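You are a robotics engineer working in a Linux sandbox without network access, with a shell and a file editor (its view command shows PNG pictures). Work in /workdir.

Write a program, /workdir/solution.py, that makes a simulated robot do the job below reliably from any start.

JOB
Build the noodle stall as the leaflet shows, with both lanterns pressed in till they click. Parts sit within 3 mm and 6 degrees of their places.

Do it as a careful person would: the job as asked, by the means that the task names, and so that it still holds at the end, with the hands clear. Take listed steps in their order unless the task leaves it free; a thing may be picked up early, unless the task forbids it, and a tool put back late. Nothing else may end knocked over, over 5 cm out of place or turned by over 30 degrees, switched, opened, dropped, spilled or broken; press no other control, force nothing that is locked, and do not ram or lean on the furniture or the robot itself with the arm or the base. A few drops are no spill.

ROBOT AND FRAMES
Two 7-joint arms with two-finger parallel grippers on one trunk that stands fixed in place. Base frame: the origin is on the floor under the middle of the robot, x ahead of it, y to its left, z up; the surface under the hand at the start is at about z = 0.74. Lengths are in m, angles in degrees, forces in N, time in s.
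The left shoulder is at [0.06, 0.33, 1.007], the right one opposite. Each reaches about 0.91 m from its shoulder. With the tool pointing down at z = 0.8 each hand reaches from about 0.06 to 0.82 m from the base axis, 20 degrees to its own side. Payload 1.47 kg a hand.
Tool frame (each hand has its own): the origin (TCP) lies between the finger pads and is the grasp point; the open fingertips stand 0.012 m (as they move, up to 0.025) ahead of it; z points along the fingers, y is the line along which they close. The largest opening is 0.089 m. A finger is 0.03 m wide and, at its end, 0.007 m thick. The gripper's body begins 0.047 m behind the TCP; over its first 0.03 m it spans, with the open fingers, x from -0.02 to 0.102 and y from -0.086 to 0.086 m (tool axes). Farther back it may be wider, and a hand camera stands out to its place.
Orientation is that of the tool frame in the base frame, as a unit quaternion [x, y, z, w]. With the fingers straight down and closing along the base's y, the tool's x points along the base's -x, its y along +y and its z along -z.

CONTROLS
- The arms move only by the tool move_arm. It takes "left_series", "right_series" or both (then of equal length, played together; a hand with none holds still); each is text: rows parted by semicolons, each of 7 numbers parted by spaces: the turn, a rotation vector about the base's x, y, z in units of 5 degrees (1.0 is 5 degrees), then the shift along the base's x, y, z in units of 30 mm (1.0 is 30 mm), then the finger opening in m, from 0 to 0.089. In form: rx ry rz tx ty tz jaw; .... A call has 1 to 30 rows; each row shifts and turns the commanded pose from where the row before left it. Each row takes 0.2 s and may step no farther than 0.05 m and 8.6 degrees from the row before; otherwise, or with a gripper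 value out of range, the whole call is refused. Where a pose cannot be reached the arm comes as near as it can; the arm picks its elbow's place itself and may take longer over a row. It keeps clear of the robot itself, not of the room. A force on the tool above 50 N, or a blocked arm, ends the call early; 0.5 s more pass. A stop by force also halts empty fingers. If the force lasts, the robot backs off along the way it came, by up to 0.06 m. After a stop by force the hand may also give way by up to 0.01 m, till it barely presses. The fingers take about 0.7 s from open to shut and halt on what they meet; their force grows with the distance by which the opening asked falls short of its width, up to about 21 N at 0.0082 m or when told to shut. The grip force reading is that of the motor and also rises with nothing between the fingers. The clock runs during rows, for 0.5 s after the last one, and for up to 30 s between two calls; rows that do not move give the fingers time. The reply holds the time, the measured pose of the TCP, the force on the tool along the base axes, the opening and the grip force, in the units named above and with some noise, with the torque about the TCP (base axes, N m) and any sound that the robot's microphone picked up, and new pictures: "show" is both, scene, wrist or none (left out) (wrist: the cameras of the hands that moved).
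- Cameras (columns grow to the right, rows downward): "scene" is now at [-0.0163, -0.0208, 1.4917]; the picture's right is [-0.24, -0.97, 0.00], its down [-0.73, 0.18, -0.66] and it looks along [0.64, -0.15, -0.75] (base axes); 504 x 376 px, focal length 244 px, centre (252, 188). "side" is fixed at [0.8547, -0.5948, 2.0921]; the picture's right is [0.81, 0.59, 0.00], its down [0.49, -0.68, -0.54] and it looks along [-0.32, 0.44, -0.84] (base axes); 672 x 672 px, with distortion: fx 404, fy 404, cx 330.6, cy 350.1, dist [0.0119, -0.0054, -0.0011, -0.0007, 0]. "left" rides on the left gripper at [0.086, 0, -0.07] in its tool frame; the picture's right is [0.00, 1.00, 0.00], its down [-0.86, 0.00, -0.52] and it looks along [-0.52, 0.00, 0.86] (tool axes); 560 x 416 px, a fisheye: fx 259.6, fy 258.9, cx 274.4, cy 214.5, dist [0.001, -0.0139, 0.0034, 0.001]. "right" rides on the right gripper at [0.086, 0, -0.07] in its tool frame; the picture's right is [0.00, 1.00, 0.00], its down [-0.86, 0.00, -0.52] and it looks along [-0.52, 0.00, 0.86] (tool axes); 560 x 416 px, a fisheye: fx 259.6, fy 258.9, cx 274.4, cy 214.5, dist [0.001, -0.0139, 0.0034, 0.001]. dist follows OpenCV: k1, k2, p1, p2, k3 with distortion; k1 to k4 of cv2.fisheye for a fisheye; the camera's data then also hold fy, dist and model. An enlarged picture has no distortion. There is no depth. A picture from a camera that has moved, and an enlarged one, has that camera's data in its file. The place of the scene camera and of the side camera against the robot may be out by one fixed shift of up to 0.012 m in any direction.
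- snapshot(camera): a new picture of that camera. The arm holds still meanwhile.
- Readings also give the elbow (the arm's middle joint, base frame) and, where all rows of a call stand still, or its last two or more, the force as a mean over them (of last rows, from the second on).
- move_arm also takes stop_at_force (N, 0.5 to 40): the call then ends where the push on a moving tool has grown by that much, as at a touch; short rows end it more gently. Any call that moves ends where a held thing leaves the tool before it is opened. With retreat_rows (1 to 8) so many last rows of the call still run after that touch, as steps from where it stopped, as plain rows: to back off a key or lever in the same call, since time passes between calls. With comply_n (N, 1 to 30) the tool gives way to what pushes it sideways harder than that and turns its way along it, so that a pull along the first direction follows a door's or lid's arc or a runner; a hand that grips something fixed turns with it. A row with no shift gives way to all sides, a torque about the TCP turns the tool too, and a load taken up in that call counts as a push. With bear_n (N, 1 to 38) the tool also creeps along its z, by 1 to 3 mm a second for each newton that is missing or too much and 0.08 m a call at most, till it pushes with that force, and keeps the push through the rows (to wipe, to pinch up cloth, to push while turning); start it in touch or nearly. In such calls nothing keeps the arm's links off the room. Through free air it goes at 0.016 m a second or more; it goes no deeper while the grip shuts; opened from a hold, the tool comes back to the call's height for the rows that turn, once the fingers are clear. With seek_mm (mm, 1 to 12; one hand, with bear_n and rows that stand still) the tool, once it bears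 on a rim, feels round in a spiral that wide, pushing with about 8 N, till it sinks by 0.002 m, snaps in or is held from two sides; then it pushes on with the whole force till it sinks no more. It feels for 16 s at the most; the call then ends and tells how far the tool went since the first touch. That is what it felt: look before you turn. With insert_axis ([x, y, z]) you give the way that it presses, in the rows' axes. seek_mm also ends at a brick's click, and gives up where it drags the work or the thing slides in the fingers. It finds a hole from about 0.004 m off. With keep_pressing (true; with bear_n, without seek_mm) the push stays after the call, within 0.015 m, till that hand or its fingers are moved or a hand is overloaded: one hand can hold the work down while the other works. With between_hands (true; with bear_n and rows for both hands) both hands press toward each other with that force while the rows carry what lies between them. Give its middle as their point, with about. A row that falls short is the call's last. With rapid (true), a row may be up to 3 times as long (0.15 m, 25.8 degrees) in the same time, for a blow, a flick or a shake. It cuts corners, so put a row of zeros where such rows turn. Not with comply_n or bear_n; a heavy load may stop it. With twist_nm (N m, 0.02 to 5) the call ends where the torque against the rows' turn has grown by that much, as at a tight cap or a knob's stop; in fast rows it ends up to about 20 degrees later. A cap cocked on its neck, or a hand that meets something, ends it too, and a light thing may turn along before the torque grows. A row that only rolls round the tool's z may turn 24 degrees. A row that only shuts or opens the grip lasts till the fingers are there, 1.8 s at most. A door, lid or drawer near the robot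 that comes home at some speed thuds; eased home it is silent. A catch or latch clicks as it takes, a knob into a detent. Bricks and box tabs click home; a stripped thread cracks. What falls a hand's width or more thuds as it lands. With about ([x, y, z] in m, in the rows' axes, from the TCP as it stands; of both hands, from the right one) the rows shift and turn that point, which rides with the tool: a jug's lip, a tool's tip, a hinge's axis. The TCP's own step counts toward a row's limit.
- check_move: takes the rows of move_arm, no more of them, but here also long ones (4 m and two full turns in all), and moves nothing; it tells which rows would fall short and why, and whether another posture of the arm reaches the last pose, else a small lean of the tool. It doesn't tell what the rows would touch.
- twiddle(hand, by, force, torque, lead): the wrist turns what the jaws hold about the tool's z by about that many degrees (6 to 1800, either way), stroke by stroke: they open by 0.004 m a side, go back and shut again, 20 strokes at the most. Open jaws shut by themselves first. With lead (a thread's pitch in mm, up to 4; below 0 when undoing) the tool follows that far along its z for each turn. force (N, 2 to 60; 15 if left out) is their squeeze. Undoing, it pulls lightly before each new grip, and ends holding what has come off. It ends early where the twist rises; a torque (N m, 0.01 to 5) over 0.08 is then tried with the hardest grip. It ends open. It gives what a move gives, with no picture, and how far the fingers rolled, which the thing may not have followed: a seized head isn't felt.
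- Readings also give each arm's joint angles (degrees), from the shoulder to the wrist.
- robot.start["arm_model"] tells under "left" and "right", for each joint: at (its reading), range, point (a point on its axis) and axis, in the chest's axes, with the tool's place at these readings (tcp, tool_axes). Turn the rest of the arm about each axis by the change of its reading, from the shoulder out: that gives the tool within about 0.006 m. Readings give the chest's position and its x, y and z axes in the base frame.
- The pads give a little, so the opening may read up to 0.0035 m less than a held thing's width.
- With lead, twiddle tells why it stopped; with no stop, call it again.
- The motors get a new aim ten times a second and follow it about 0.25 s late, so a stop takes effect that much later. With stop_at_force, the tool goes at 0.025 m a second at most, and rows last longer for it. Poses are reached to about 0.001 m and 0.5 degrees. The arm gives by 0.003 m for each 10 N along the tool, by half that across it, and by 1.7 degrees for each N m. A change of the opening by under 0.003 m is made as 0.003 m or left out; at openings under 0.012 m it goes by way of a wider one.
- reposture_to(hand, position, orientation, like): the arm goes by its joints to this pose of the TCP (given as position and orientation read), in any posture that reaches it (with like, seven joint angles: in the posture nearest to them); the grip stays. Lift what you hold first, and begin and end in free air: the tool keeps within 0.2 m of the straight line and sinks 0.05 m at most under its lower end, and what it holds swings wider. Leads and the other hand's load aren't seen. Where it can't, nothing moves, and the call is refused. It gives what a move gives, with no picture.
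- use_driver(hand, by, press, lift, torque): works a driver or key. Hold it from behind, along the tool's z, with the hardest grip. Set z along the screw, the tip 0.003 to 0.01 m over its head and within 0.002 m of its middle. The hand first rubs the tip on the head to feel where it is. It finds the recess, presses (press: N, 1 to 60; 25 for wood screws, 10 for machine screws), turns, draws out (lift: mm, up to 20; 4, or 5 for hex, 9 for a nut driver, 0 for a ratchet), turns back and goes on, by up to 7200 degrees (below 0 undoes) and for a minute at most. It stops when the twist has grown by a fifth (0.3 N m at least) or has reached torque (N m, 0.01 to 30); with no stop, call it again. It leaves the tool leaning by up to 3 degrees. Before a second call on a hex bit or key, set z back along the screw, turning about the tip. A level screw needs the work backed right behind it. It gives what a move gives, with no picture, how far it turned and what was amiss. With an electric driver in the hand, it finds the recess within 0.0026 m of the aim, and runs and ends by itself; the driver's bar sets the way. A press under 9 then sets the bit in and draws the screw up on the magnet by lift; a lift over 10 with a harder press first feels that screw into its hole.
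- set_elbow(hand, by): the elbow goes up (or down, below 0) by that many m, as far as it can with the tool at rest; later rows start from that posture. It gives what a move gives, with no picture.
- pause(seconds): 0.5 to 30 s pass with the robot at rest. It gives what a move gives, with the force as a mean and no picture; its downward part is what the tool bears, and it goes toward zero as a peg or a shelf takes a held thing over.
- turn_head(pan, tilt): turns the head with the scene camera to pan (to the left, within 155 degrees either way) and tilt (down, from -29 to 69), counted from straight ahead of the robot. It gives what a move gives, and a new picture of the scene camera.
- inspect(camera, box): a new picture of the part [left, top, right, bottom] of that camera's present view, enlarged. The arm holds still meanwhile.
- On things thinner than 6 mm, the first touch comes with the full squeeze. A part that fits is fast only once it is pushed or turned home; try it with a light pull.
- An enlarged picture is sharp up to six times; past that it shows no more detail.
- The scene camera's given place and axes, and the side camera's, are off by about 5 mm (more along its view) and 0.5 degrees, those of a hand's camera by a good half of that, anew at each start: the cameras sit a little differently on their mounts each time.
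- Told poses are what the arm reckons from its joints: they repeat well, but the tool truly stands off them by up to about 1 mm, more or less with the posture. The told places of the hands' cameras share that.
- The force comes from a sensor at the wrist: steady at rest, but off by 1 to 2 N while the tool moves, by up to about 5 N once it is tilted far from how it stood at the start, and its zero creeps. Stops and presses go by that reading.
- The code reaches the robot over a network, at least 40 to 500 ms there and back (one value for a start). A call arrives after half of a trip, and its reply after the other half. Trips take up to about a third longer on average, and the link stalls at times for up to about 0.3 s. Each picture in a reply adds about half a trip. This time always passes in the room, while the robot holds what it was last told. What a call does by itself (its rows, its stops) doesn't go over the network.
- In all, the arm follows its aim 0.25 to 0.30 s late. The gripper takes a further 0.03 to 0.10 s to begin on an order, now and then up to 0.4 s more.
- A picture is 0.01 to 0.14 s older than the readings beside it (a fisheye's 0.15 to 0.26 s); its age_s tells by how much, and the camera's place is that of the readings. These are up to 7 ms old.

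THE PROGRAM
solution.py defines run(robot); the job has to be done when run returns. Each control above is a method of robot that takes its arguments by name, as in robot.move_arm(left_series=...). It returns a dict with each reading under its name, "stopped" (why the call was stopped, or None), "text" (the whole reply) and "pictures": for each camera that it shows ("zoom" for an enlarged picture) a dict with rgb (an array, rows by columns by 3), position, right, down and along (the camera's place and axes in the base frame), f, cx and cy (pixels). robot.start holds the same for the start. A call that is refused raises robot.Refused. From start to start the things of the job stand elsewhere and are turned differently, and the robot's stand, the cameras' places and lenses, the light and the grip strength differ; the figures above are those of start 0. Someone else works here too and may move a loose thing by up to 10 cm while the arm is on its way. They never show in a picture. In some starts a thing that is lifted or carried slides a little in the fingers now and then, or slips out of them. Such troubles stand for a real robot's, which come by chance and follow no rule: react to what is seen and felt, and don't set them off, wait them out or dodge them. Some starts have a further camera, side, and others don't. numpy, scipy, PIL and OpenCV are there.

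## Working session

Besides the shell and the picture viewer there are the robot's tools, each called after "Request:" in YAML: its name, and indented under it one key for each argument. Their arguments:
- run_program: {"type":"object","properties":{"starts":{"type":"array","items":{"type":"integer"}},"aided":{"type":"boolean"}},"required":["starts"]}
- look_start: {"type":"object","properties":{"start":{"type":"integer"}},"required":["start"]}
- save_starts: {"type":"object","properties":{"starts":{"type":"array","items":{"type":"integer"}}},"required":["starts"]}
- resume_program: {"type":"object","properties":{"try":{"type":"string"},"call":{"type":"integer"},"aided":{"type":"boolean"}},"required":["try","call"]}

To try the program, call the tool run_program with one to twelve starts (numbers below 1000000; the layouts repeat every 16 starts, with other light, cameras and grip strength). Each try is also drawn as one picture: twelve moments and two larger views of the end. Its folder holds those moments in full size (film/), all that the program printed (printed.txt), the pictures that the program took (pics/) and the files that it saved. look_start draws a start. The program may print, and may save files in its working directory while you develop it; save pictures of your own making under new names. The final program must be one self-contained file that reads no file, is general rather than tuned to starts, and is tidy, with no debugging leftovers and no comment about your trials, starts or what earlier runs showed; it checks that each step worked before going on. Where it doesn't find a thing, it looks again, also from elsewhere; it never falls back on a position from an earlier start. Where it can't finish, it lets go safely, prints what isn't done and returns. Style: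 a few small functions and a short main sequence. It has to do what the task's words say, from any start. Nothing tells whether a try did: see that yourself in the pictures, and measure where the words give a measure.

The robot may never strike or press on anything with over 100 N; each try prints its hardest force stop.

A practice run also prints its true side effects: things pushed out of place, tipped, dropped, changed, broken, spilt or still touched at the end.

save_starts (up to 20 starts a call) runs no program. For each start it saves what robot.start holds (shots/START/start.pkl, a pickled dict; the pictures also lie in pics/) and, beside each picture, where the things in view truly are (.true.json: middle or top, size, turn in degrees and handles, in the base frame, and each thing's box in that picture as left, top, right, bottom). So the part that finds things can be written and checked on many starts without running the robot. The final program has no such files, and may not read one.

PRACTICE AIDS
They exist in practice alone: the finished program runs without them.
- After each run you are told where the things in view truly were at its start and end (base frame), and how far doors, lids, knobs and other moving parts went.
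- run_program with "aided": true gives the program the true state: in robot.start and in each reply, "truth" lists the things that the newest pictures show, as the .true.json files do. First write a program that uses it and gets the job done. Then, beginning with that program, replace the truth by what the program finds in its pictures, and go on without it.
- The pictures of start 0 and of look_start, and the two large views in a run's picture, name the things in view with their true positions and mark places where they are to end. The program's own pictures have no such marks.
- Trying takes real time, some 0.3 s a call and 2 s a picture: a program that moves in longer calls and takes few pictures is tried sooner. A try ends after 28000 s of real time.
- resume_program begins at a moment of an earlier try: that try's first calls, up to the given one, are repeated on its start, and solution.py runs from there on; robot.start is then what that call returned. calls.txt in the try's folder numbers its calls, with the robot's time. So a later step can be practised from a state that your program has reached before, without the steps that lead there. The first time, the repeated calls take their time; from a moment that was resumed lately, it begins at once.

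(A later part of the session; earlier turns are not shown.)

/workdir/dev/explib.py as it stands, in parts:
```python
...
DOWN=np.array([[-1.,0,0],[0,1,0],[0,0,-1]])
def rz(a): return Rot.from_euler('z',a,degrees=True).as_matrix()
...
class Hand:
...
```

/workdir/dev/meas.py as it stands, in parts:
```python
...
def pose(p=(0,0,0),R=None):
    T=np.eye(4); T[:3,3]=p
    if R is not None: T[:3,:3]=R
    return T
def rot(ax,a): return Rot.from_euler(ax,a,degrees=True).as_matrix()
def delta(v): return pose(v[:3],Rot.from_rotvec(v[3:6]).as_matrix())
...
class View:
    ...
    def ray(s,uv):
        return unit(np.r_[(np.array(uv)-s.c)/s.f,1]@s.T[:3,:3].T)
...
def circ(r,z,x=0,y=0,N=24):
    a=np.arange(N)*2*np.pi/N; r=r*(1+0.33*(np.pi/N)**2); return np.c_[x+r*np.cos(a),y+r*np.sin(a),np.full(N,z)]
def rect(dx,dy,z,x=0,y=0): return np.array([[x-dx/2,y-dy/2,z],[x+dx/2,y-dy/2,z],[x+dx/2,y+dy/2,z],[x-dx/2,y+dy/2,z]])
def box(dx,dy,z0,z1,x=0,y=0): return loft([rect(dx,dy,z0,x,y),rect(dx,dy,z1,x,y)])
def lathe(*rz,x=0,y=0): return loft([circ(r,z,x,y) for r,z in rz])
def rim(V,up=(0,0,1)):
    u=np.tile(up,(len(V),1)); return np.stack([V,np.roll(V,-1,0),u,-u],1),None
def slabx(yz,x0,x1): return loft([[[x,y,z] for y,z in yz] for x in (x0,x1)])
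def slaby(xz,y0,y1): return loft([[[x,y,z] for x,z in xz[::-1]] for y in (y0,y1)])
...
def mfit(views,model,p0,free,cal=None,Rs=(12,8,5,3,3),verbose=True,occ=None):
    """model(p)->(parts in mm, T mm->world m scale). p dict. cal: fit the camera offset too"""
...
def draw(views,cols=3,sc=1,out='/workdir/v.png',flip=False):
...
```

View /workdir/v.png

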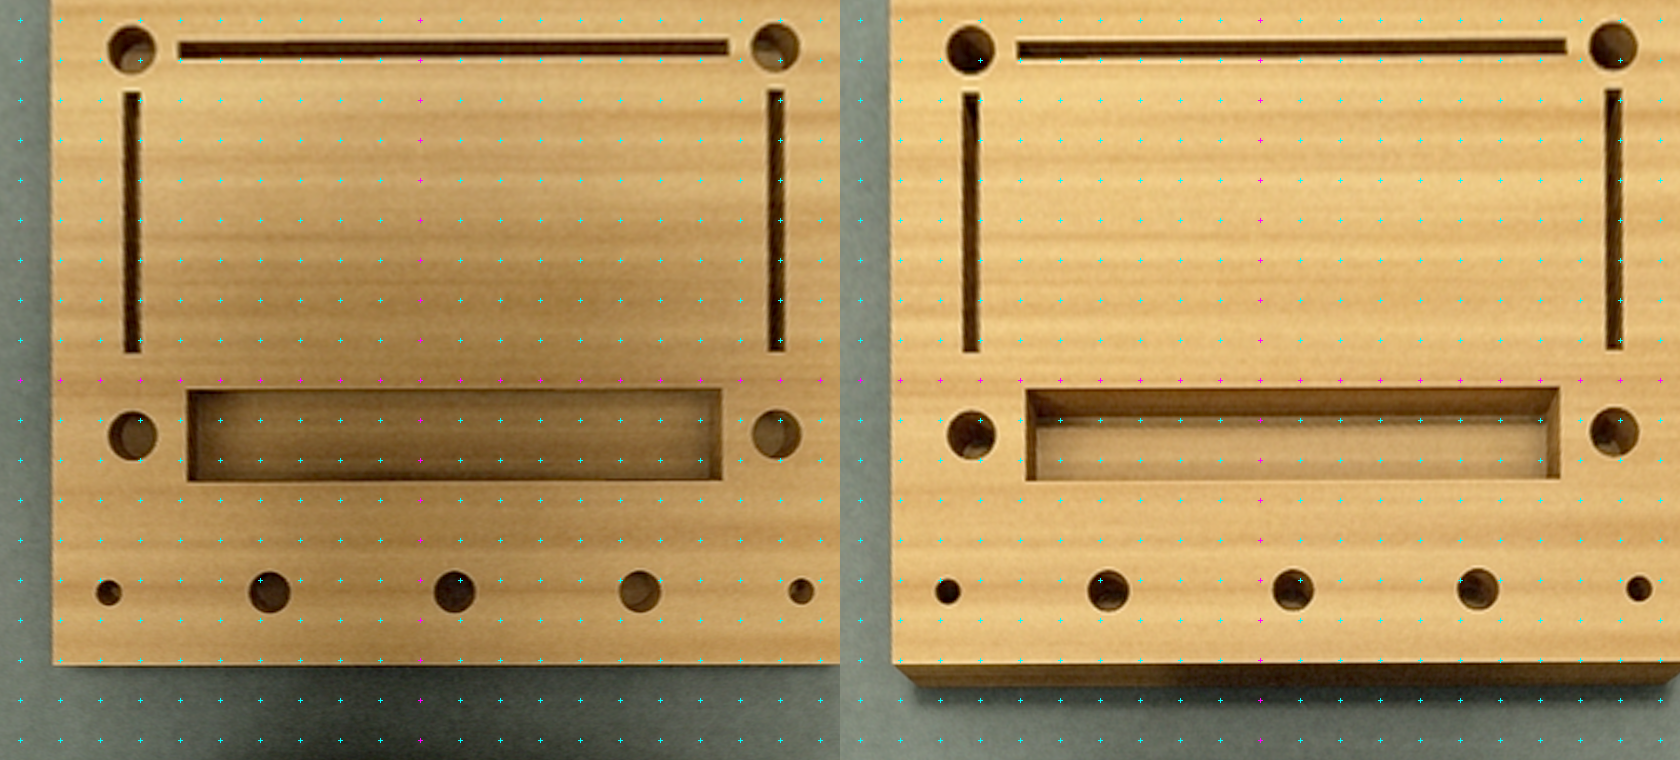

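```bash
cd /workdir/dev; cat > m1.py <<'E'
from meas import *
import pickle
vs=[View(f'/workdir/runs/004_start5/pics/{n}_zoom.png') for n in '005 012 016 019 040 044 054 051 006 007 008 009'.split()]
def base(p):
    g=lambda k:p[k]
    parts=[box(p['x1']-p['x0'],2*p['hy'],-p['h'],0,x=(p['x1']+p['x0'])/2)]
    for s in(-1,1):
        for x in(-p['px'],p['px']): parts.append(rim(circ(p['pr'],0,x,s*p['py'])))
        parts.append(rim(circ(p['lr'],0,p['lx'],s*p['ly'])))
        parts.append(rim(rect(p['sl'],p['sw'],0,p['sx'],s*p['sy'])))
    for s in(-1,0,1): parts.append(rim(circ(p['tr'],0,p['tx'],s*p['ty'])))
    parts.append(rim(rect(p['bw'],p['bl'],0,p['bx']))); parts.append(rim(rect(p['mw'],p['ml'],0,p['mx'])))
    return parts,pose(np.array([p['X'],p['Y'],p['Z']])/1000,rot('z',p['A']))
p=dict(X=474.5,Y=-210.4,Z=765,A=0,x0=-105.5,x1=63,hy=100,h=16,px=48,py=80,pr=6.3,lr=3.3,lx=-87.3,ly=86,sl=65,sw=4.5,sx=5.3,sy=80,tr=5.3,tx=-87.3,ty=46,bw=23,bl=133,bx=-48,mw=4.5,ml=137,mx=48,fs=1,**{'c%d'%i:0 for i in range(6)})
p=mfit(vs[:2],base,p,['X','Y','Z','A'],Rs=(14,8,5))
C=['c%d'%i for i in range(6)]
p=mfit(vs[:8],base,p,['X','Y','Z','A']+C,Rs=(20,14,8,5))
p=mfit(vs,base,p,[k for k in p if k!='fs'],Rs=(8,5,3,3))
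for n in range(len(vs)):
    for i in range(3): p['v%d_%d'%(n,i)]=0
p=mfit(vs,base,p,[k for k in p if k!='fs'],Rs=(5,3,3))
print(np.round([[p['v%d_%d'%(n,i)] for i in range(3)] for n in range(len(vs))],2))
pickle.dump(p,open('base5.pkl','wb'))
draw([vs[i] for i in(1,2,6)])
E
time python3 m1.py
```

```text
X=474.30 Y=-210.26 Z=765.95 A=0.18 
   med px [0.35, 0.36]
X=475.41 Y=-206.73 Z=745.68 A=0.03 c0=2.71 c1=-10.22 c2=17.95 c3=-0.12 c4=0.14 c5=0.24 
   med px [0.32, 0.41, 0.49, 0.45, 0.36, 0.4, 0.37, 0.42]
X=475.20 Y=-206.82 Z=745.83 A=0.01 x0=-105.07 x1=65.13 hy=100.10 h=17.94 px=48.06 py=80.06 pr=6.11 lr=3.08 lx=-87.06 ly=86.06 sl=65.11 sw=4.26 sx=5.02 sy=80.10 tr=5.15 tx=-87.07 ty=46.02 bw=23.19 bl=133.18 bx=-48.03 mw=4.33 ml=137.07 mx=48.08 c0=2.78 c1=-10.26 c2=17.76 c3=-0.14 c4=0.11 c5=0.23 
   med px [0.11, 0.15, 0.22, 0.36, 0.19, 0.11, 0.18, 0.16, 0.12, 0.15, 0.1, 0.09]
X=475.21 Y=-206.71 Z=745.81 A=0.11 x0=-105.06 x1=65.09 hy=100.09 h=17.82 px=48.02 py=80.05 pr=6.10 lr=3.07 lx=-87.02 ly=86.04 sl=65.06 sw=4.25 sx=5.03 sy=80.09 tr=5.15 tx=-87.04 ty=46.01 bw=23.18 bl=133.20 bx=-47.99 mw=4.32 ml=137.05 mx=48.05 c0=2.67 c1=-10.06 c2=17.87 c3=-0.10 c4=0.16 c5=0.16 
   med px [0.1, 0.12, 0.15, 0.13, 0.09, 0.1, 0.11, 0.14, 0.1, 0.11, 0.1, 0.09]
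[[ 0.09 -0.1   0.06]
 [-0.13  0.11 -0.01]
 [-0.1   0.13  0.18]
 [-0.09 -0.32  0.17]
 [ 0.06  0.18  0.02]
 [ 0.02  0.08 -0.25]
 [-0.04  0.08  0.02]
 [-0.4   0.12 -0.31]
 [ 0.12  0.05 -0.03]
 [ 0.09  0.01 -0.06]
 [ 0.07 -0.05  0.16]
 [ 0.2  -0.08  0.14]]
real	0m6.461s
user	0m10.104s
sys	0m0.195s
```

View /workdir/v.png

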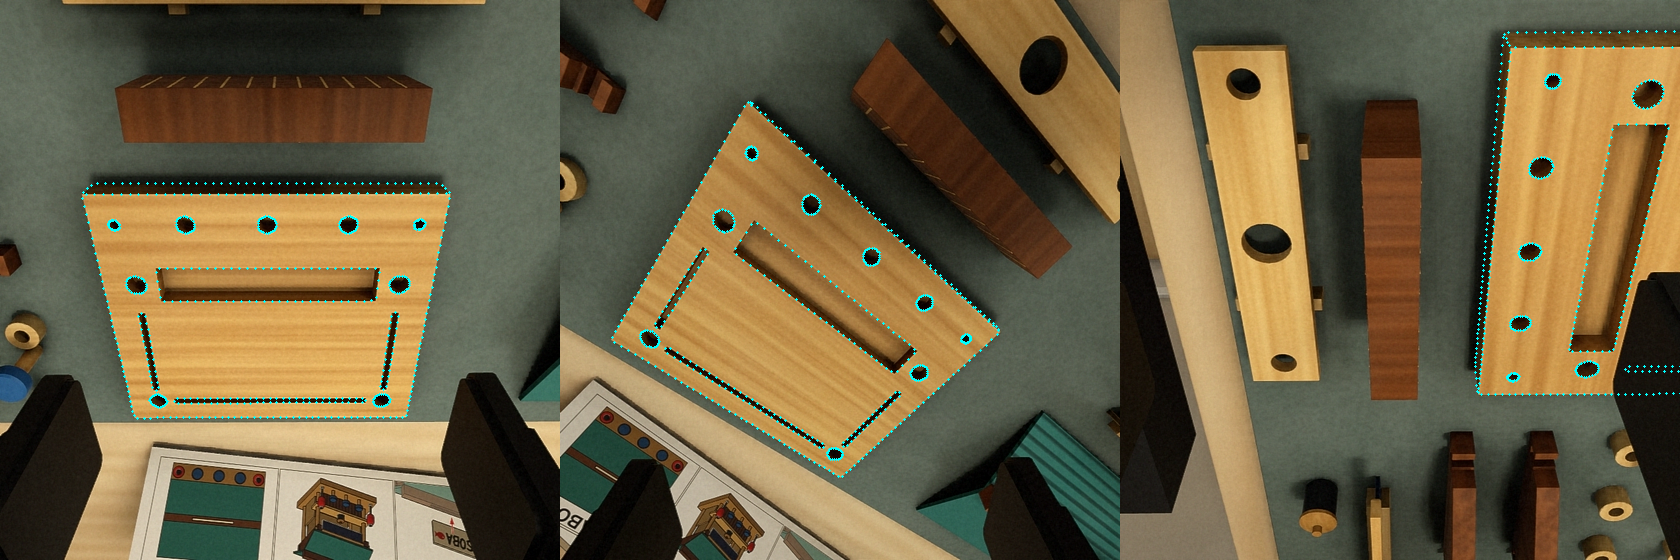

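```bash
cd /workdir/dev; cat > m2.py <<'E'
from meas import *
import pickle
b=pickle.load(open('base5.pkl','rb'))
dz=767-b['Z']
cal={'c%d'%i:b['c%d'%i] for i in range(6)}
cal['c1']+=0.5175*dz; cal['c2']-=0.8557*dz; print(cal)
V=lambda s:[View(f'/workdir/runs/004_start5/pics/{n}_zoom.png') for n in s.split()]
def T(p): return pose(np.array([p['X'],p['Y'],p['Z']])/1000,rot('z',p['A']))
show=[]
def go(name,vs,model,p,fix=(),k=0,Rs=(8,5,3,3)):
    print(name); p={**p}; free=[a for a in p if a not in fix]; p.update(cal); vs=V(vs)
    p=mfit(vs,lambda p:(model(p),T(p)),p,free,Rs=Rs); show.append(vs[k]); return p
go('block','051 054 012 005',lambda p:[box(p['dx'],p['dy'],0,p['h'])],dict(X=324,Y=-202,Z=749,A=0,dx=22,dy=132,h=52))
go('plank','051 054 058 065',lambda p:[box(p['dx'],p['dy'],0,p['h']),rim(circ(p['r0'],p['h'],p['x0'])),rim(circ(p['r'],p['h'],p['x1'],p['y'])),rim(circ(p['r'],p['h'],p['x1'],-p['y']))],dict(X=265,Y=-202,Z=759,A=0,dx=36,dy=188,h=7,r0=11.5,x0=0,x1=0,r=7,y=80),k=1)
def gable(p):
    w=p['w']/2
    return [slabx([(-p['a'],0),(p['a'],0),(p['a'],p['ha']),(0,p['h']),(-p['a'],p['ha'])],-w,w)]+[q for s in(-1,1) for q in(box(p['w'],p['b']-p['a'],0,p['hn'],y=s*(p['a']+p['b'])/2),box(p['w'],p['e']-p['b'],0,p['he'],y=s*(p['e']+p['b'])/2))]
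go('gable','069 072 076 087',gable,dict(X=365,Y=-432,Z=749,A=0,w=14,a=55,ha=27,h=51,b=63,hn=12,e=69,he=20),k=1)
go('curtain','069 080 083 087 137',lambda p:[box(p['w'],p['l'],p['h']-p['t'],p['h']),box(p['cw'],p['cl'],0,p['h']-p['t'])]+[box(p['rw'],p['rl'],0,p['rh'],x=s*p['rx']) for s in(-1,1)],dict(X=312,Y=-477,Z=749,A=0,w=6,l=186,h=42,t=6,cw=2,cl=136,rw=5,rl=110,rh=10,rx=4),k=2)
wall=lambda p:[box(p['w'],p['l'],0,p['h'])]+[box(p['rw'],p['rl'],0,p['rh'],x=s*p['rx']) for s in(-1,1)]
go('menu','091 098 123 126',wall,dict(X=360,Y=93,Z=749,A=0,w=4,l=136,h=108,rw=5,rl=108,rh=10,rx=5),k=1)
go('win','091 102 105 109',wall,dict(X=312,Y=43,Z=749,A=0,w=4,l=64,h=78,rw=5,rl=50,rh=10,rx=5),k=2)
go('sign','091 112 116 119',wall,dict(X=265,Y=93,Z=749,A=0,w=4,l=66,h=32,rw=5,rl=54,rh=10,rx=5),k=2,Rs=(20,12,8,5,3))
go('pot','133 137',lambda p:[lathe((p['r'],0),(p['r'],p['h1'])),lathe((p['r2'],p['h1']),(p['r2'],p['h2'])),lathe((p['r3'],p['h2']),(p['r3'],p['h3']))],dict(X=274,Y=-421,Z=749,A=0,r=10.5,h1=22,r2=12,h2=25,r3=3,h3=31),fix='A',k=1,Rs=(20,12,8,5,3))
go('stool','147 150',lambda p:[lathe((p['r'],0),(p['r'],p['h1'])),lathe((p['r2'],p['h1']),(p['r2'],p['h2']),(p['r3'],p['h3']))],dict(X=489,Y=-373,Z=749,A=0,r=5,h1=33,r2=12,h2=40,r3=10.5,h3=42),fix='A',k=1,Rs=(20,12,8,5,3))
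go('post','154 157 160',lambda p:[lathe((p['r'],0),(p['r'],p['h1'])),lathe((p['r2'],p['h1']),(p['r2'],p['h2']),(p['r3'],p['h3'])),lathe((p['br'],0),(p['br'],p['bh']))],dict(X=530,Y=-432,Z=749,A=0,r=6,h1=124,r2=3.5,h2=134,r3=2.5,h3=136,br=11,bh=12),fix='A',k=1)
def roof(p):
    l=p['l']/2
    return [slaby([(s*p['w'],p['z0']),(s*p['w']+s*p['t']*.4,p['z0']+p['t']),(0,p['z1']+p['t']*1.1),(0,p['z1'])][::s],-l,l) for s in(-1,1)]+[box(p['rw'],p['rl'],p['r0'],p['r1']),rim(rect(p['sw'],p['sl'],p['r1']))]
go('roof','123 130 091 098',roof,dict(X=455,Y=93,Z=749,A=0,l=190,w=66,z0=0,t=3,z1=28,rw=12,rl=170,r0=30,r1=48,sw=4.5,sl=68),k=0,Rs=(1,))
draw(show,4)
E
time python3 m2.py
```

```text
{'c0': np.float64(2.666353836604226), 'c1': np.float64(0.9028864478907295), 'c2': np.float64(-0.26636274335539056), 'c3': np.float64(-0.09903027956617398), 'c4': np.float64(0.15953068143923263), 'c5': np.float64(0.1590850263638013)}
block
X=324.11 Y=-201.81 Z=750.23 A=0.08 dx=21.91 dy=131.86 h=50.58 
   med px [0.14, 0.37, 0.23, 0.28]
plank
X=265.13 Y=-201.90 Z=759.06 A=0.11 dx=35.96 dy=187.90 h=6.68 r0=11.46 x0=-0.00 x1=0.01 r=6.71 y=80.06 
   med px [0.14, 0.17, 0.08, 0.1]
gable
X=365.31 Y=-431.89 Z=748.85 A=0.07 w=13.91 a=53.97 ha=27.77 h=50.49 b=63.43 hn=11.03 e=68.97 he=15.89 
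   med px [0.62, 0.18, 0.23, 0.74]
curtain
X=312.24 Y=-476.82 Z=748.97 A=0.17 w=6.05 l=187.10 h=41.75 t=6.24 cw=3.12 cl=137.05 rw=6.17 rl=111.35 rh=11.97 rx=4.47 
   med px [0.47, 0.16, 0.16, 0.91, 0.1]
menu
X=359.70 Y=93.00 Z=748.90 A=0.12 w=3.22 l=136.21 h=107.44 rw=6.01 rl=109.97 rh=12.89 rx=4.95 
   med px [0.43, 0.62, 0.23, 0.19]
win
X=312.01 Y=43.13 Z=749.40 A=0.00 w=2.59 l=64.20 h=78.11 rw=6.08 rl=50.10 rh=11.25 rx=5.23 
   med px [0.7, 0.35, 0.13, 0.68]
sign
X=263.85 Y=93.01 Z=748.84 A=-0.04 w=4.10 l=71.78 h=30.50 rw=5.82 rl=54.38 rh=13.40 rx=5.37 
   med px [0.79, 0.44, 0.29, 0.65]
pot
X=273.99 Y=-420.71 Z=750.14 r=11.75 h1=22.75 r2=12.02 h2=22.81 r3=2.61 h3=31.89 
   med px [1.27, 0.77]
stool
X=489.35 Y=-372.71 Z=750.48 r=4.95 h1=31.28 r2=11.89 h2=35.88 r3=12.02 h3=39.51 
   med px [0.56, 0.35]
post
X=530.09 Y=-431.63 Z=746.16 r=5.96 h1=126.78 r2=3.47 h2=137.52 r3=1.85 h3=138.82 br=11.93 bh=14.33 
   med px [0.34, 0.38, 0.53]
roof
X=455.02 Y=92.88 Z=748.79 A=0.01 l=190.16 w=65.88 z0=0.15 t=3.17 z1=27.79 rw=11.69 rl=170.58 r0=30.00 r1=47.86 sw=4.54 sl=68.00 
   med px [0.2, 0.26, 0.15, 0.21]
real	0m9.299s
user	0m10.802s
sys	0m0.188s
```

View /workdir/v.png

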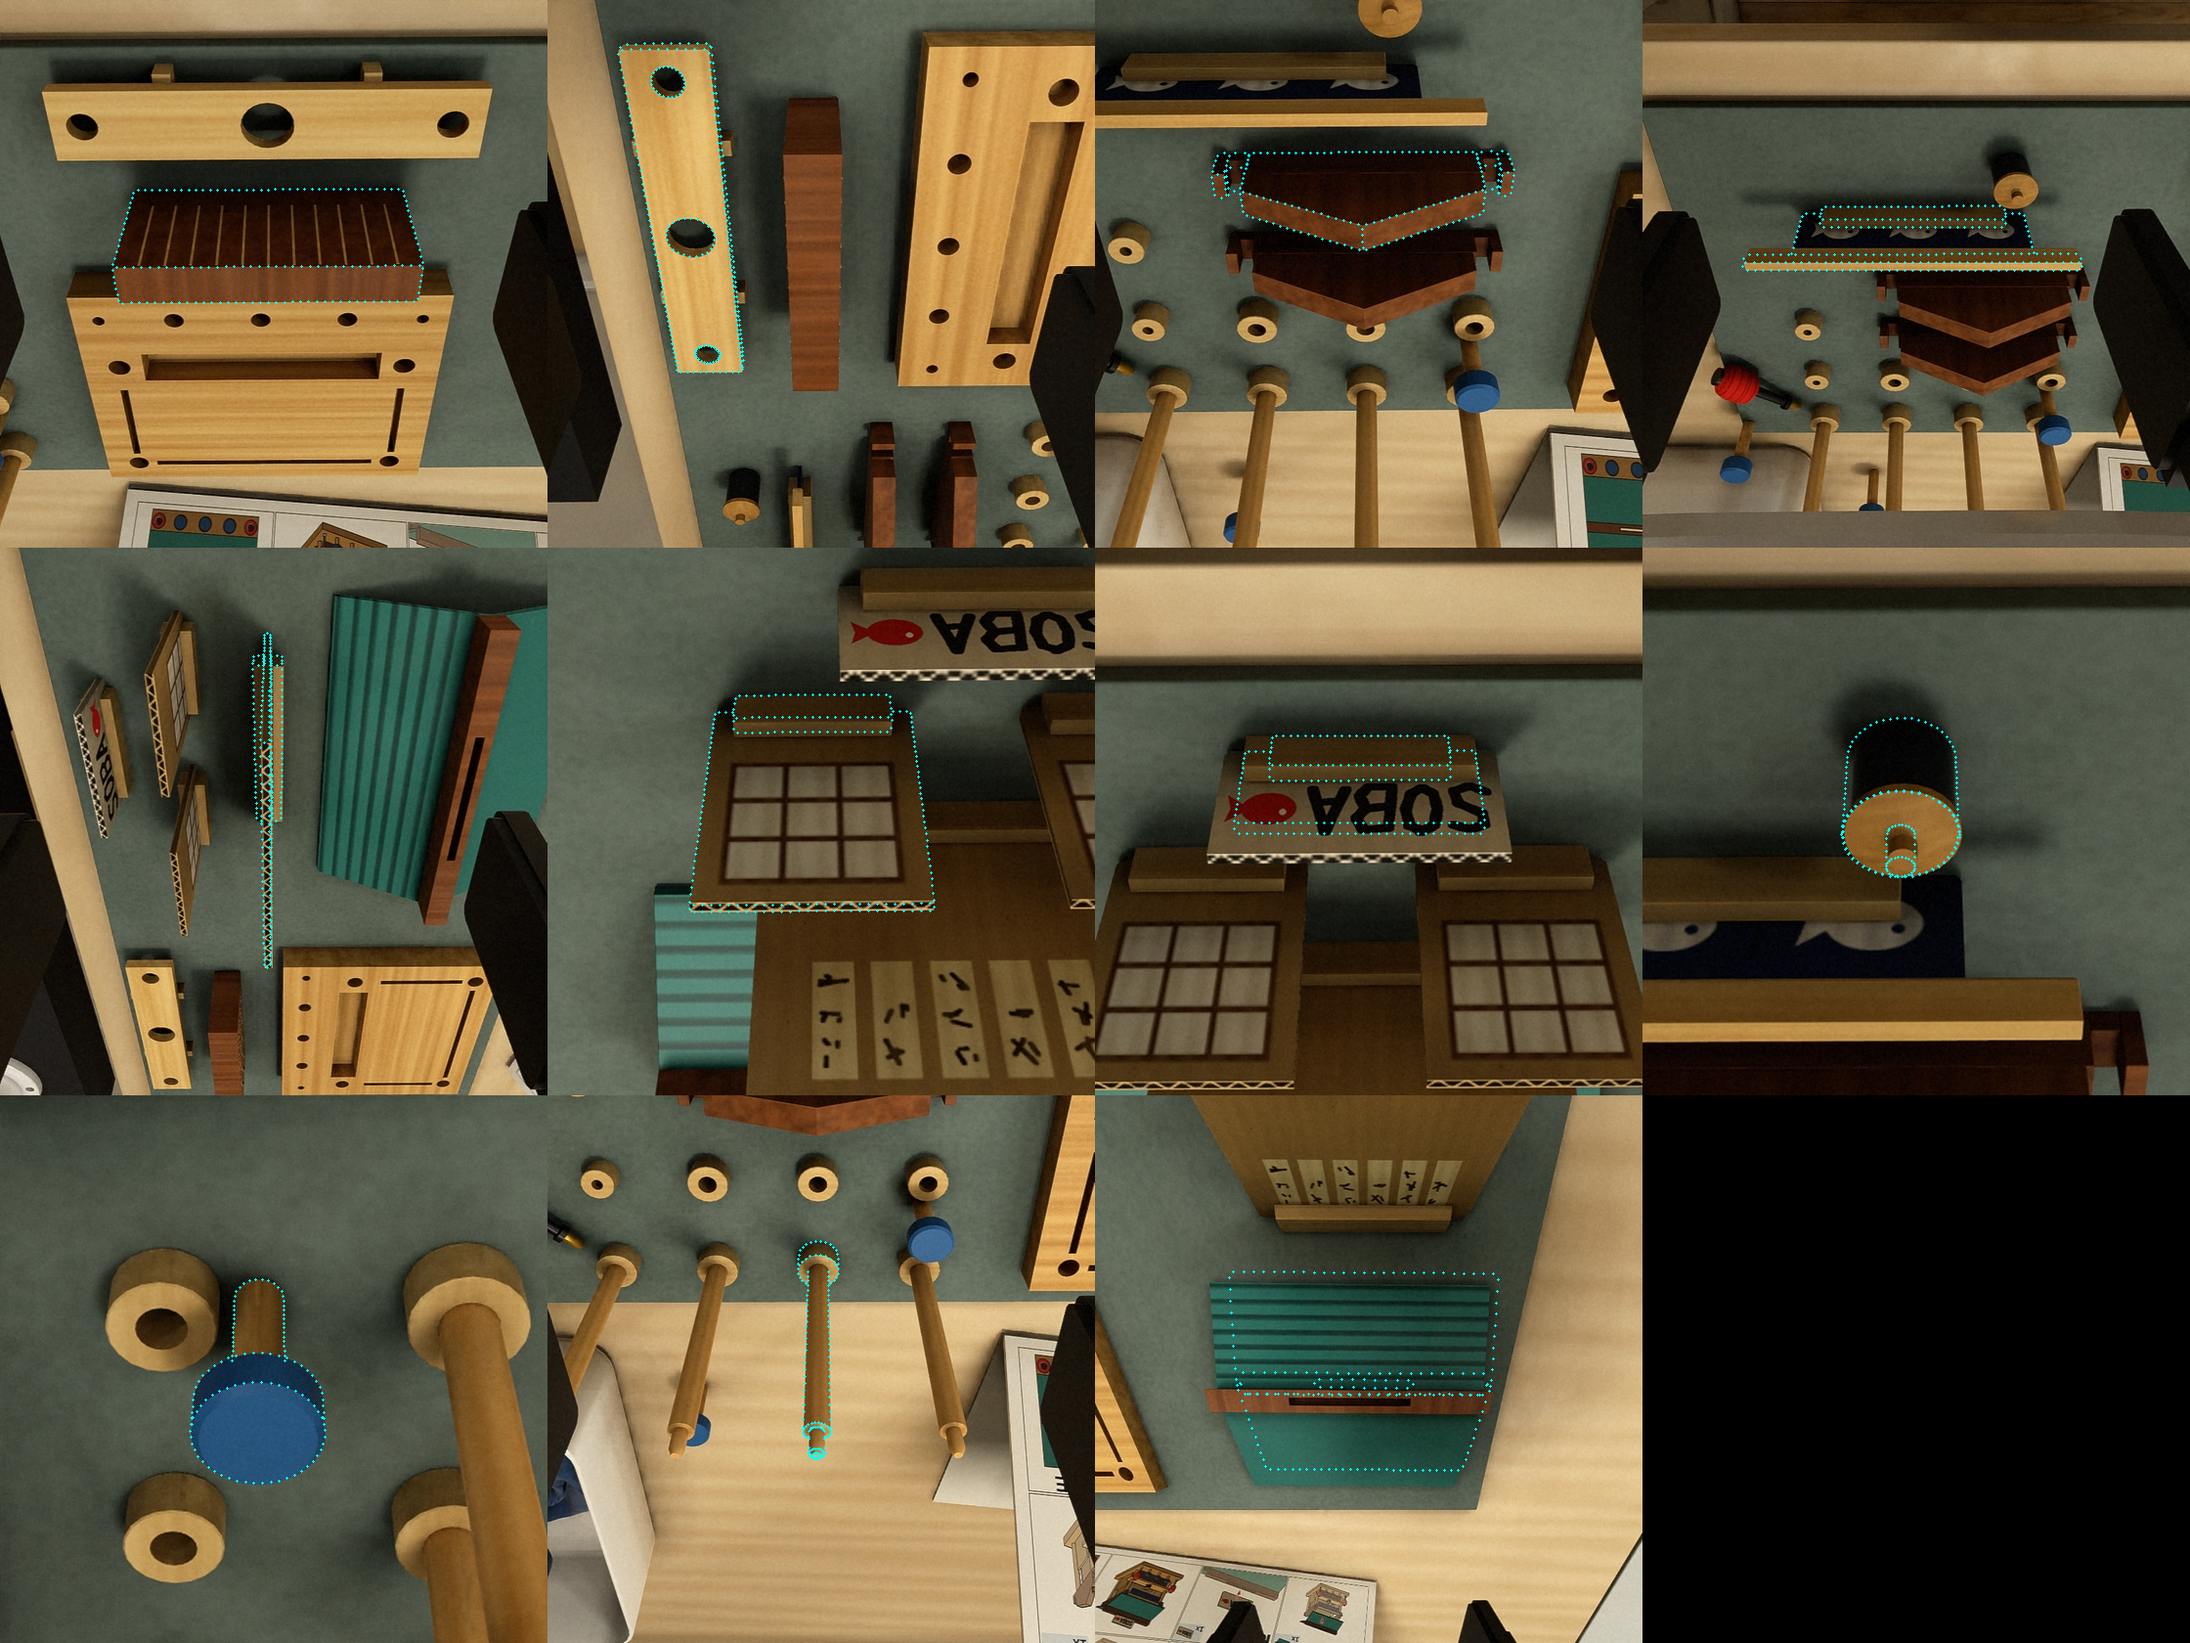

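```bash
cd /workdir/dev; cat > m3.py <<'E'
from meas import *
cal={'c0':2.666,'c1':0.903,'c2':-0.266,'c3':-0.099,'c4':0.1595,'c5':0.159}
D=delta(np.array(list(cal.values()))*[.001,.001,.001,.01745,.01745,.01745])
def V(s):
    vs=[View(f'/workdir/runs/004_start5/pics/{n}_zoom.png') for n in s.split()]
    for v in vs: v.T=v.T0@D
    return vs
def tri(*obs):
    A=np.zeros((3,3));b=np.zeros(3)
    for n,uv in obs:
        v=V(n)[0]; d=v.ray(uv); M=np.eye(3)-np.outer(d,d); A+=M; b+=M@v.T[:3,3]
    return np.round(np.linalg.solve(A,b)*1000,1)
def onz(n,uv,z):
    v=V(n)[0]; d=v.ray(uv); return np.round((v.T[:3,3]+d*(z-v.T[2,3])/d[2])*1000,1)
if __name__=='__main__':
    k=1/0.85
    P=lambda x,y,c,r:((x-476*c)*k,(y-476*r)*k)
    print('ridge',tri(('123',P(345,1210,0,2)),('130',P(1177,1066,2,2))),tri(('123',P(345,1228,0,2)),('130',P(1196,1066,2,2))),tri(('123',P(97,1207,0,2)),('130',P(1183,1274,2,2))))
    print('eave',tri(('123',P(344,1117,0,2)),('130',P(1091,1050,2,2))),tri(('123',P(314,1292,0,2)),('130',P(1285,1049,2,2))),tri(('123',P(99,1115,0,2)),('130',P(1120,1237,2,2))))
    print('slot',tri(('123',P(274,1219,0,2)),('130',P(1188,1150,2,2))),tri(('123',P(168,1218,0,2)),('130',P(1189,1233,2,2))))
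    print('sign',tri(('112',P(830,751,1,1)),('116',P(1314,746,2,1))),tri(('112',P(576,751,1,1)),('116',P(1049,746,2,1))))
    print('lant',onz('076',P(1611,913,3,1),0.744),onz('076',P(1685,915,3,1),0.752),onz('076',P(1706,916,3,1),0.754))
    print('lant2',onz('076',P(1841,830,3,1),0.753),onz('076',P(1772,872,3,1),0.757))
    print('bush',[onz('069',P(x,y,1,1),0.761) for x,y in[(530,786),(552,875),(630,875),(710,875),(790,875)]])
    print('mat',onz('080',P(10,1087,0,2),0.749),onz('091',P(1854,981,3,2),0.749),onz('123',P(332,1311,0,2),0.749),onz('076',P(1462,868,3,1),0.749),onz('087',P(1103,1280,2,2),0.749))
    print('rests',onz('054',P(631,124,1,0),0.759),onz('051',P(141,64,0,0),0.759),onz('051',P(323,62,0,0),0.759))
E
python3 m3.py
```

```text
ridge [459.6 185.8 788.7] [472.2 187.4 792.8] [459.1 -14.7 799.8]
eave [394.6 183.6 752.3] [537.6 184.1 754.8] [394.6 -15.6 756.8]
slot [466.1 125.6 798.1] [465.7  39.7 798.9]
sign [263.8 134.9 790.8] [263.8  50.8 790.6]
lant [ 346.6 -695.   744. ] [ 408.7 -683.8  752. ] [ 425.7 -681.7  754. ]
lant2 [ 517.3 -574.1  753. ] [ 472.2 -617.5  757. ]
bush [array([ 409.9, -550.1,  761. ]), array([ 469.5, -550.8,  761. ]), array([ 469.7, -492.4,  761. ]), array([ 469.9, -432.4,  761. ]), array([ 470.1, -372.4,  761. ])]
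mat [ 236.3 -624.8  749. ] [235.6 211.  749. ] [562.5 212.5 749. ] [ 236.8 -624.9  749. ] [ 236.6 -624.1  749. ]
rests [ 285.  -153.9  759. ] [ 242.7 -246.1  759. ] [ 242.1 -157.7  759. ]
```

```bash
cd /workdir && cat > dev/e3.py <<'E'
def run(robot):
    H=Hand(robot,'right'); L=Hand(robot,'left')
    def rep(t,H=H): print(t,H.p,np.round(Rot.from_matrix(H.R@DOWN.T).as_rotvec(degrees=True),2),H.r[H.name+'_joint angles'],H.r[H.name+'_elbow'],H.r['clock'])
    L.go([0.30,0.50,1.1],DOWN)
    for y in(-0.4,-0.3,-0.2,-0.1,0,0.1): H.go([0.45,y,1.0],DOWN); rep('y')
    for y in(-0.2,-0.4): H.go([0.45,y,1.0],DOWN); rep('y')
    for i in range(3): H.run([[0,0,0,0,0,0,0.089]]); rep('zero')
    for i in range(5): H.run([[0,0,0,0.0002/0.03,0,0,0.089]]); rep('x+0.2')
    for i in range(4): H.run([[0,0.02,0,0,0,0,0.089]]); rep('ry+0.1')
    for a in (45,90,135,180,225,270,315,270,180,90): H.go([0.45,-0.3,1.0],rz(a)@DOWN); rep(a)
    print(H.r['text'])
    for i in range(3): H.run([[0,0,0,0,0,0,0.089]]); rep('zero')
    print(robot.check_move(right_series='0 0 0 20 0 0 0.089;0 0 0 -20 0 0 0.089'))
    print(robot.check_move(right_series='0 0 -30 0 0 0 0.089'))
    print(robot.check_move(right_series='0 0 0 1 0 0 0.089'))
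    for p in ([0.3,-0.3,0.95],[0.25,-0.3,0.95],[0.2,-0.3,0.95],[0.25,-0.45,0.95],[0.3,-0.1,0.95],[0.7,-0.3,0.95],[0.76,-0.3,0.95],[0.8,-0.3,0.95],[0.5,-0.3,0.95]):
        H.go(p,rz(90)@DOWN); rep(p); print([l for l in H.r['text'].split('\n') if ':' not in l or 'short' in l or 'reach' in l])
E
cat dev/explib.py dev/e3.py > solution.py
```

```text
(no output)
```

Request:
run_program:
  starts: [5]

```text
start 5: the program ran to its end; ended at 66 s after 46 calls; force stops 0; side effects: none; picture: runs/005_start5/film.png
truly, at the start (base frame, m): stall post middle [0.53, -0.372, 0.817], turned -90.0 degrees; stall post middle [0.53, -0.432, 0.817], turned -90.0 degrees; stall post middle [0.53, -0.492, 0.817], turned -90.0 degrees; stall post middle [0.53, -0.552, 0.817], turned -90.0 degrees; peg stool middle [0.489, -0.373, 0.77], turned -19.0 degrees; peg stool middle [0.651, -0.517, 0.761], turned -69.0 degrees; peg stool middle [0.547, -0.62, 0.77], turned -47.0 degrees; menu wall middle [0.36, 0.093, 0.803], turned -90.0 degrees; window wall middle [0.312, 0.143, 0.788], turned -90.0 degrees; window wall middle [0.312, 0.043, 0.788], turned -90.0 degrees; counter block middle [0.324, -0.202, 0.775], turned -90.0 degrees; counter plank middle [0.265, -0.202, 0.762], turned -90.0 degrees; noodle pot middle [0.274, -0.421, 0.764], turned 101.0 degrees; gable beam middle [0.415, -0.432, 0.774], turned 0.0 degrees; gable beam middle [0.365, -0.432, 0.774], turned 0.0 degrees; shop curtain middle [0.312, -0.477, 0.77], turned -90.0 degrees
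truly, at the end (base frame, m): stall post middle [0.53, -0.372, 0.817], turned -90.0 degrees; stall post middle [0.53, -0.432, 0.817], turned -90.0 degrees; stall post middle [0.53, -0.492, 0.817], turned -90.0 degrees; stall post middle [0.53, -0.552, 0.817], turned -90.0 degrees; peg stool middle [0.489, -0.373, 0.77], turned -19.0 degrees; peg stool middle [0.651, -0.517, 0.761], turned -69.0 degrees; peg stool middle [0.547, -0.62, 0.77], turned -47.0 degrees; menu wall middle [0.36, 0.093, 0.803], turned -90.0 degrees; window wall middle [0.312, 0.143, 0.788], turned -90.0 degrees; window wall middle [0.312, 0.043, 0.788], turned -90.0 degrees; counter block middle [0.324, -0.202, 0.775], turned -90.0 degrees; counter plank middle [0.265, -0.202, 0.762], turned -90.0 degrees; noodle pot middle [0.274, -0.421, 0.764], turned 101.0 degrees; gable beam middle [0.415, -0.432, 0.774], turned 0.0 degrees; gable beam middle [0.365, -0.432, 0.774], turned 0.0 degrees; shop curtain middle [0.312, -0.477, 0.77], turned -90.0 degrees
 0.9999] [-0.25 -0.51 90.16] [-99.9, -81.1, 56.1, 121.8, 63.3, 112.7, 40.0] [0.1518, -0.057, 1.081] 49.5
{'stopped': None, 'text': 'right hand would fall short: row 1, 2 (row 1: the arm is stretched; short by 0.313 m and 0.0 degrees; another posture of the arm reaches the last pose)', 'right hand would fall short': 'row 1, 2 (row 1: the arm is stretched; short by 0.313 m and 0.0 degrees; another posture of the arm reaches the last pose)', 'pictures': {}}
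{'stopped': None, 'text': 'every row is in reach', 'every row is in reach': '', 'pictures': {}}
{'stopped': None, 'text': 'every row is in reach', 'every row is in reach': '', 'pictures': {}}
[0.3, -0.3, 0.95] [ 0.2999 -0.3002  0.9497] [ 0.   -0.13 89.84] [-79.3, -96.8, 47.3, 150.9, 54.1, 115.6, 34.3] [0.043, -0.033, 1.007] 51.4
[]
[0.25, -0.3, 0.95] [ 0.2508 -0.2999  0.9494] [ 0.    0.25 90.16] [-39.8, -76.1, 34.0, 161.0, 32.7, 92.1, 60.5] [-0.132, -0.1322, 1.119] 53.2
[]
  miss [ 7.1  0.5 -0.1] 0.36 
[0.2, -0.3, 0.95] [ 0.2071 -0.2995  0.9499] [ 0.25  0.25 90.16] [4.3, -75.5, 5.0, 167.3, 4.9, 88.4, 95.3] [-0.2099, -0.3458, 1.131] 55.1
["right hand out of reach, approached as far as the arm can: row 2 (row 2: the arm would meet the robot's body; short by 0.007 m and 0.0 degrees)"]
  miss [-39.2 136.7   0.4] 0.44 
[0.25, -0.45, 0.95] [ 0.2108 -0.3133  0.9504] [ 0.38  0.25 90.16] [2.5, -74.6, 2.5, 167.1, 2.6, 87.9, 92.9] [-0.2078, -0.3392, 1.135] 56.0
["right hand out of reach, approached as far as the arm can: row 1 (row 1: the arm would meet the robot's body; short by 0.026 m and 0.0 degrees)"]
[0.3, -0.1, 0.95] [ 0.3    -0.099   0.9496] [-0.13  0.25 90.  ] [6.1, -31.2, 34.0, 143.8, 18.5, 64.3, 117.8] [-0.0569, -0.313, 1.2798] 57.8
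[]
  miss [ 0.4 -1.   0.2] 0.62 
[0.7, -0.3, 0.95] [ 0.7004 -0.301   0.9502] [-0.13 -0.51 89.59] [-8.9, 36.4, 17.4, 70.3, -10.4, 74.3, 98.4] [0.2741, -0.348, 1.2129] 60.5
[]
  miss [-1.6  1.1  0.9] 0.81 
[0.76, -0.3, 0.95] [ 0.7584 -0.2989  0.9509] [-0.51 -0.51 90.49] [6.8, 64.0, -22.2, 21.9, 20.0, 94.8, 88.2] [0.3452, -0.316, 1.0919] 62.7
[]
  miss [-42.2   0.2  -0.5] 0.58 
[0.8, -0.3, 0.95] [ 0.7578 -0.2998  0.9495] [-0.25 -0.38 90.4 ] [6.7, 64.1, -22.1, 22.1, 19.9, 94.9, 88.2] [0.345, -0.316, 1.0909] 63.6
['right hand out of reach, approached as far as the arm can: row 1 (row 1: the arm is stretched; short by 0.044 m and 1.0 degrees)']
[0.5, -0.3, 0.95] [ 0.4995 -0.2991  0.95  ] [-0.38  0.   90.  ] [37.9, -5.4, -32.9, 125.0, -3.7, 59.4, 97.0] [0.09, -0.3429, 1.3031] 66.0
[]
```

```bash
cd /workdir; head -n 58 runs/005_start5/printed.txt | grep -v '^left\|^chest\|^head' | cut -c1-200
```

```text
y [ 0.4493 -0.3998  0.9994] [0. 0. 0.] [-67.1, -25.0, 49.3, 126.7, 19.7, 71.3, 152.8] [0.0609, -0.2287, 1.287] 5.2
y [ 0.4501 -0.2993  1.0005] [-0.11 -0.11  0.11] [-61.0, -31.5, 54.7, 126.8, 26.2, 74.2, 161.7] [0.036, -0.1981, 1.273] 6.5
y [ 0.4503 -0.2009  0.9992] [-0.11  0.    0.  ] [-63.3, -39.9, 65.0, 122.2, 36.1, 79.6, 167.9] [0.0261, -0.1558, 1.2461] 7.8
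y [ 0.4497 -0.0998  1.0009] [ 0.    0.   -0.23] [-68.8, -51.8, 72.2, 112.3, 48.5, 89.3, 173.2] [0.027, -0.1072, 1.201] 9.1
y [ 4.508e-01 -3.000e-04  9.997e-01] [ 0.   -0.11 -0.11] [-81.5, -78.4, 63.9, 97.0, 74.0, 113.7, 175.5] [0.0651, -0.044, 1.089] 10.4
  miss [ -0.2 -86.2   0. ] 0.16 
y [0.4498 0.0138 1.    ] [ 0.   -0.11 -0.11] [-91.2, -92.9, 50.0, 94.5, 90.0, 130.1, 175.5] [0.106, -0.0372, 1.0259] 11.2
y [ 0.4498 -0.2012  1.    ] [0.23 0.23 0.11] [-100.0, -94.9, 48.9, 116.3, 74.1, 129.0, 139.9] [0.15, -0.046, 1.0169] 12.9
y [ 0.4499 -0.3996  0.9996] [ 0.11  0.   -0.11] [-119.6, -87.1, 53.6, 119.9, 67.2, 119.3, 113.6] [0.2411, -0.098, 1.0531] 14.9
zero [ 0.45   -0.3992  0.9997] [0. 0. 0.] [-119.6, -87.2, 53.6, 119.9, 67.2, 119.3, 113.6] [0.2401, -0.098, 1.0529] 15.8
zero [ 0.45   -0.3992  0.9997] [0. 0. 0.] [-119.6, -87.2, 53.6, 119.9, 67.2, 119.3, 113.6] [0.2401, -0.098, 1.0529] 16.6
zero [ 0.45   -0.3992  0.9997] [0. 0. 0.] [-119.6, -87.2, 53.6, 119.9, 67.2, 119.3, 113.6] [0.2401, -0.098, 1.0529] 17.5
x+0.2 [ 0.4507 -0.3995  0.9995] [0. 0. 0.] [-119.7, -87.1, 53.7, 119.7, 67.2, 119.2, 113.7] [0.241, -0.098, 1.0531] 18.4
x+0.2 [ 0.4506 -0.3995  0.9996] [0. 0. 0.] [-119.7, -87.1, 53.7, 119.7, 67.2, 119.2, 113.7] [0.241, -0.098, 1.0531] 19.3
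x+0.2 [ 0.4506 -0.3995  0.9996] [0. 0. 0.] [-119.7, -87.1, 53.7, 119.7, 67.2, 119.2, 113.7] [0.241, -0.098, 1.0531] 20.2
x+0.2 [ 0.4506 -0.3995  0.9996] [0. 0. 0.] [-119.7, -87.1, 53.7, 119.7, 67.2, 119.2, 113.7] [0.241, -0.098, 1.0531] 21.1
x+0.2 [ 0.4506 -0.3995  0.9996] [0. 0. 0.] [-119.7, -87.1, 53.7, 119.7, 67.2, 119.2, 113.7] [0.241, -0.098, 1.0531] 22.0
ry+0.1 [ 0.4506 -0.3995  0.9996] [0. 0. 0.] [-119.7, -87.1, 53.7, 119.7, 67.2, 119.2, 113.7] [0.241, -0.098, 1.0531] 22.9
ry+0.1 [ 0.4506 -0.3995  0.9996] [0. 0. 0.] [-119.7, -87.1, 53.7, 119.7, 67.2, 119.2, 113.7] [0.241, -0.098, 1.0531] 23.8
ry+0.1 [ 0.4506 -0.3995  0.9996] [0. 0. 0.] [-119.7, -87.1, 53.7, 119.7, 67.2, 119.2, 113.7] [0.241, -0.098, 1.0531] 24.7
ry+0.1 [ 0.4507 -0.3995  0.9996] [0.23 0.46 0.  ] [-119.9, -86.8, 53.9, 119.2, 67.0, 119.5, 113.7] [0.2419, -0.099, 1.0542] 25.6
45 [ 0.4504 -0.2995  0.9998] [-0.24  0.12 45.18] [-104.0, -86.9, 53.5, 120.7, 66.3, 118.6, 82.9] [0.1711, -0.058, 1.0539] 27.4
90 [ 0.45   -0.3     1.0001] [ 0.   -0.13 90.16] [-99.8, -80.7, 56.3, 121.4, 62.9, 112.6, 40.3] [0.1519, -0.057, 1.0831] 29.3
135 [ 0.4502 -0.3004  1.0005] [  0.29  -0.44 134.72] [-95.3, -73.5, 58.9, 121.9, 58.7, 105.9, -1.0] [0.1299, -0.0619, 1.1161] 31.2
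180 [ 0.4505 -0.2991  0.9994] [   0.18   -0.36 -179.54] [-90.1, -66.6, 60.8, 123.0, 54.2, 98.9, -42.6] [0.1059, -0.0712, 1.147] 33.1
225 [ 0.4497 -0.3005  1.0005] [   0.29    0.15 -135.33] [-84.6, -57.7, 61.8, 124.0, 48.4, 91.9, -82.4] [0.084, -0.0922, 1.1841] 35.0
270 [ 0.4498 -0.2994  0.9994] [ -0.13   0.13 -90.  ] [-78.1, -48.4, 61.9, 125.0, 41.5, 84.8, -121.5] [0.063, -0.122, 1.2201] 36.9
315 [ 0.4502 -0.3004  1.0004] [  0.     0.   -45.13] [-70.3, -39.2, 59.4, 126.0, 33.7, 78.7, -160.0] [0.047, -0.1599, 1.251] 38.8
270 [ 0.4498 -0.2996  0.9995] [ -0.13  -0.25 -90.  ] [-78.1, -48.8, 61.8, 125.1, 41.6, 84.8, -121.7] [0.063, -0.1209, 1.2188] 40.7
180 [ 0.4502 -0.2993  1.    ] [   0.36   -0.54 -180.  ] [-90.2, -66.9, 60.7, 123.0, 54.2, 99.1, -42.4] [0.107, -0.071, 1.1461] 43.8
90 [ 0.4496 -0.3009  1.0003] [-0.25 -0.51 90.  ] [-99.9, -81.2, 56.0, 121.8, 63.3, 112.7, 40.2] [0.1518, -0.057, 1.081] 46.9
clock: 46.9
right_position: [0.4496, -0.3009, 1.0003]
right_orientation: [0.707, -0.707, 0.002, -0.004]
right_contact_force: [-0.4, 0.3, 0.0]
right_wrist_torque: [-0.05, -0.07, 0.0]
right_gripper_width: 0.0888
right_gripper_force: 0.0
right_joint angles: [-99.9, -81.2, 56.0, 121.8, 63.3, 112.7, 40.2]
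right_elbow: [0.1518, -0.057, 1.081]
right joints allow a turn about the tool's z of: [140.0, -250.0]
zero [ 0.4497 -0.3009  0.9999] [-0.25 -0.51 90.16] [-99.9, -81.1, 56.1, 121.8, 63.3, 112.7, 40.0] [0.1518, -0.057, 1.081] 47.8
zero [ 0.4497 -0.3009  0.9999] [-0.25 -0.51 90.16] [-99.9, -81.1, 56.1, 121.8, 63.3, 112.7, 40.0] [0.1518, -0.057, 1.081] 48.6
zero [ 0.4497 -0.3009  0.9999] [-0.25 -0.51 90.16] [-99.9, -81.1, 56.1, 121.8, 63.3, 112.7, 40.0] [0.1518, -0.057, 1.081] 49.5
{'stopped': None, 'text': 'right hand would fall short: row 1, 2 (row 1: the arm is stretched; short by 0.313 m and 0.0 degrees; another posture of the arm reaches the last pose)', 'right hand would f
{'stopped': None, 'text': 'every row is in reach', 'every row is in reach': '', 'pictures': {}}
{'stopped': None, 'text': 'every row is in reach', 'every row is in reach': '', 'pictures': {}}
```

```bash
cd /workdir && cat > dev/e4.py <<'E'
def run(robot):
    H=Hand(robot,'right')
    H.go([0.55,-0.15,0.95],rz(-90)@DOWN)
    p0=H.p.copy(); c=np.zeros(6); R0=H.R.copy()
    def step(t,v,n=1,z=0,**kw):
        v=np.array(v,float); c[:]+=v; b=H.p.copy(); t0=H.r['clock']
        H.run([list(v[3:]/5/n)+list(v[:3]/30/n)+[0.089]]*n+[[0]*6+[0.089]]*z,**kw)
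        print(t,v,'cmd',np.round(c,2),'meas',np.round((H.p-p0)*1000,1),np.round(Rot.from_matrix(H.R@R0.T).as_rotvec(degrees=True),2),round(H.r['clock']-t0,1))
    for i in range(8): step('a',[0.3,0,0,0,0,0])
    for i in range(5): step('b',[0,0.6,0,0,0,0])
    for i in range(4): step('c',[-1.5,0,0,0,0,0])
    for i in range(4): step('d',[0,-3,0,0,0,0])
    for s in (1,-1,1,-1): step('e',[0,0,10*s,0,0,0])
    for s in (1,-1,1,-1): step('f',[0,0,10*s,0,0,0],n=10)
    for s in (1,-1,1,-1): step('g',[0.3,0,40*s,0,0,0],z=2)
    for s in (1,-1): step('h',[0.3,0,20*s,0,0,0],n=2,stop_at_force=10)
    for i in range(6): step('i',[0,0,0,0,0.2,0])
    for i in range(4): step('j',[0,0,0,0,0,0.3])
    for i in range(2): step('k',[0,0,0,0,0,0],z=3)
    step('l',[0,0,0,0,0,0],z=3,bear_n=3)
    step('m',[0,0,0,0,0,0])
E
cat dev/explib.py dev/e4.py > solution.py
```

```text
(no output)
```

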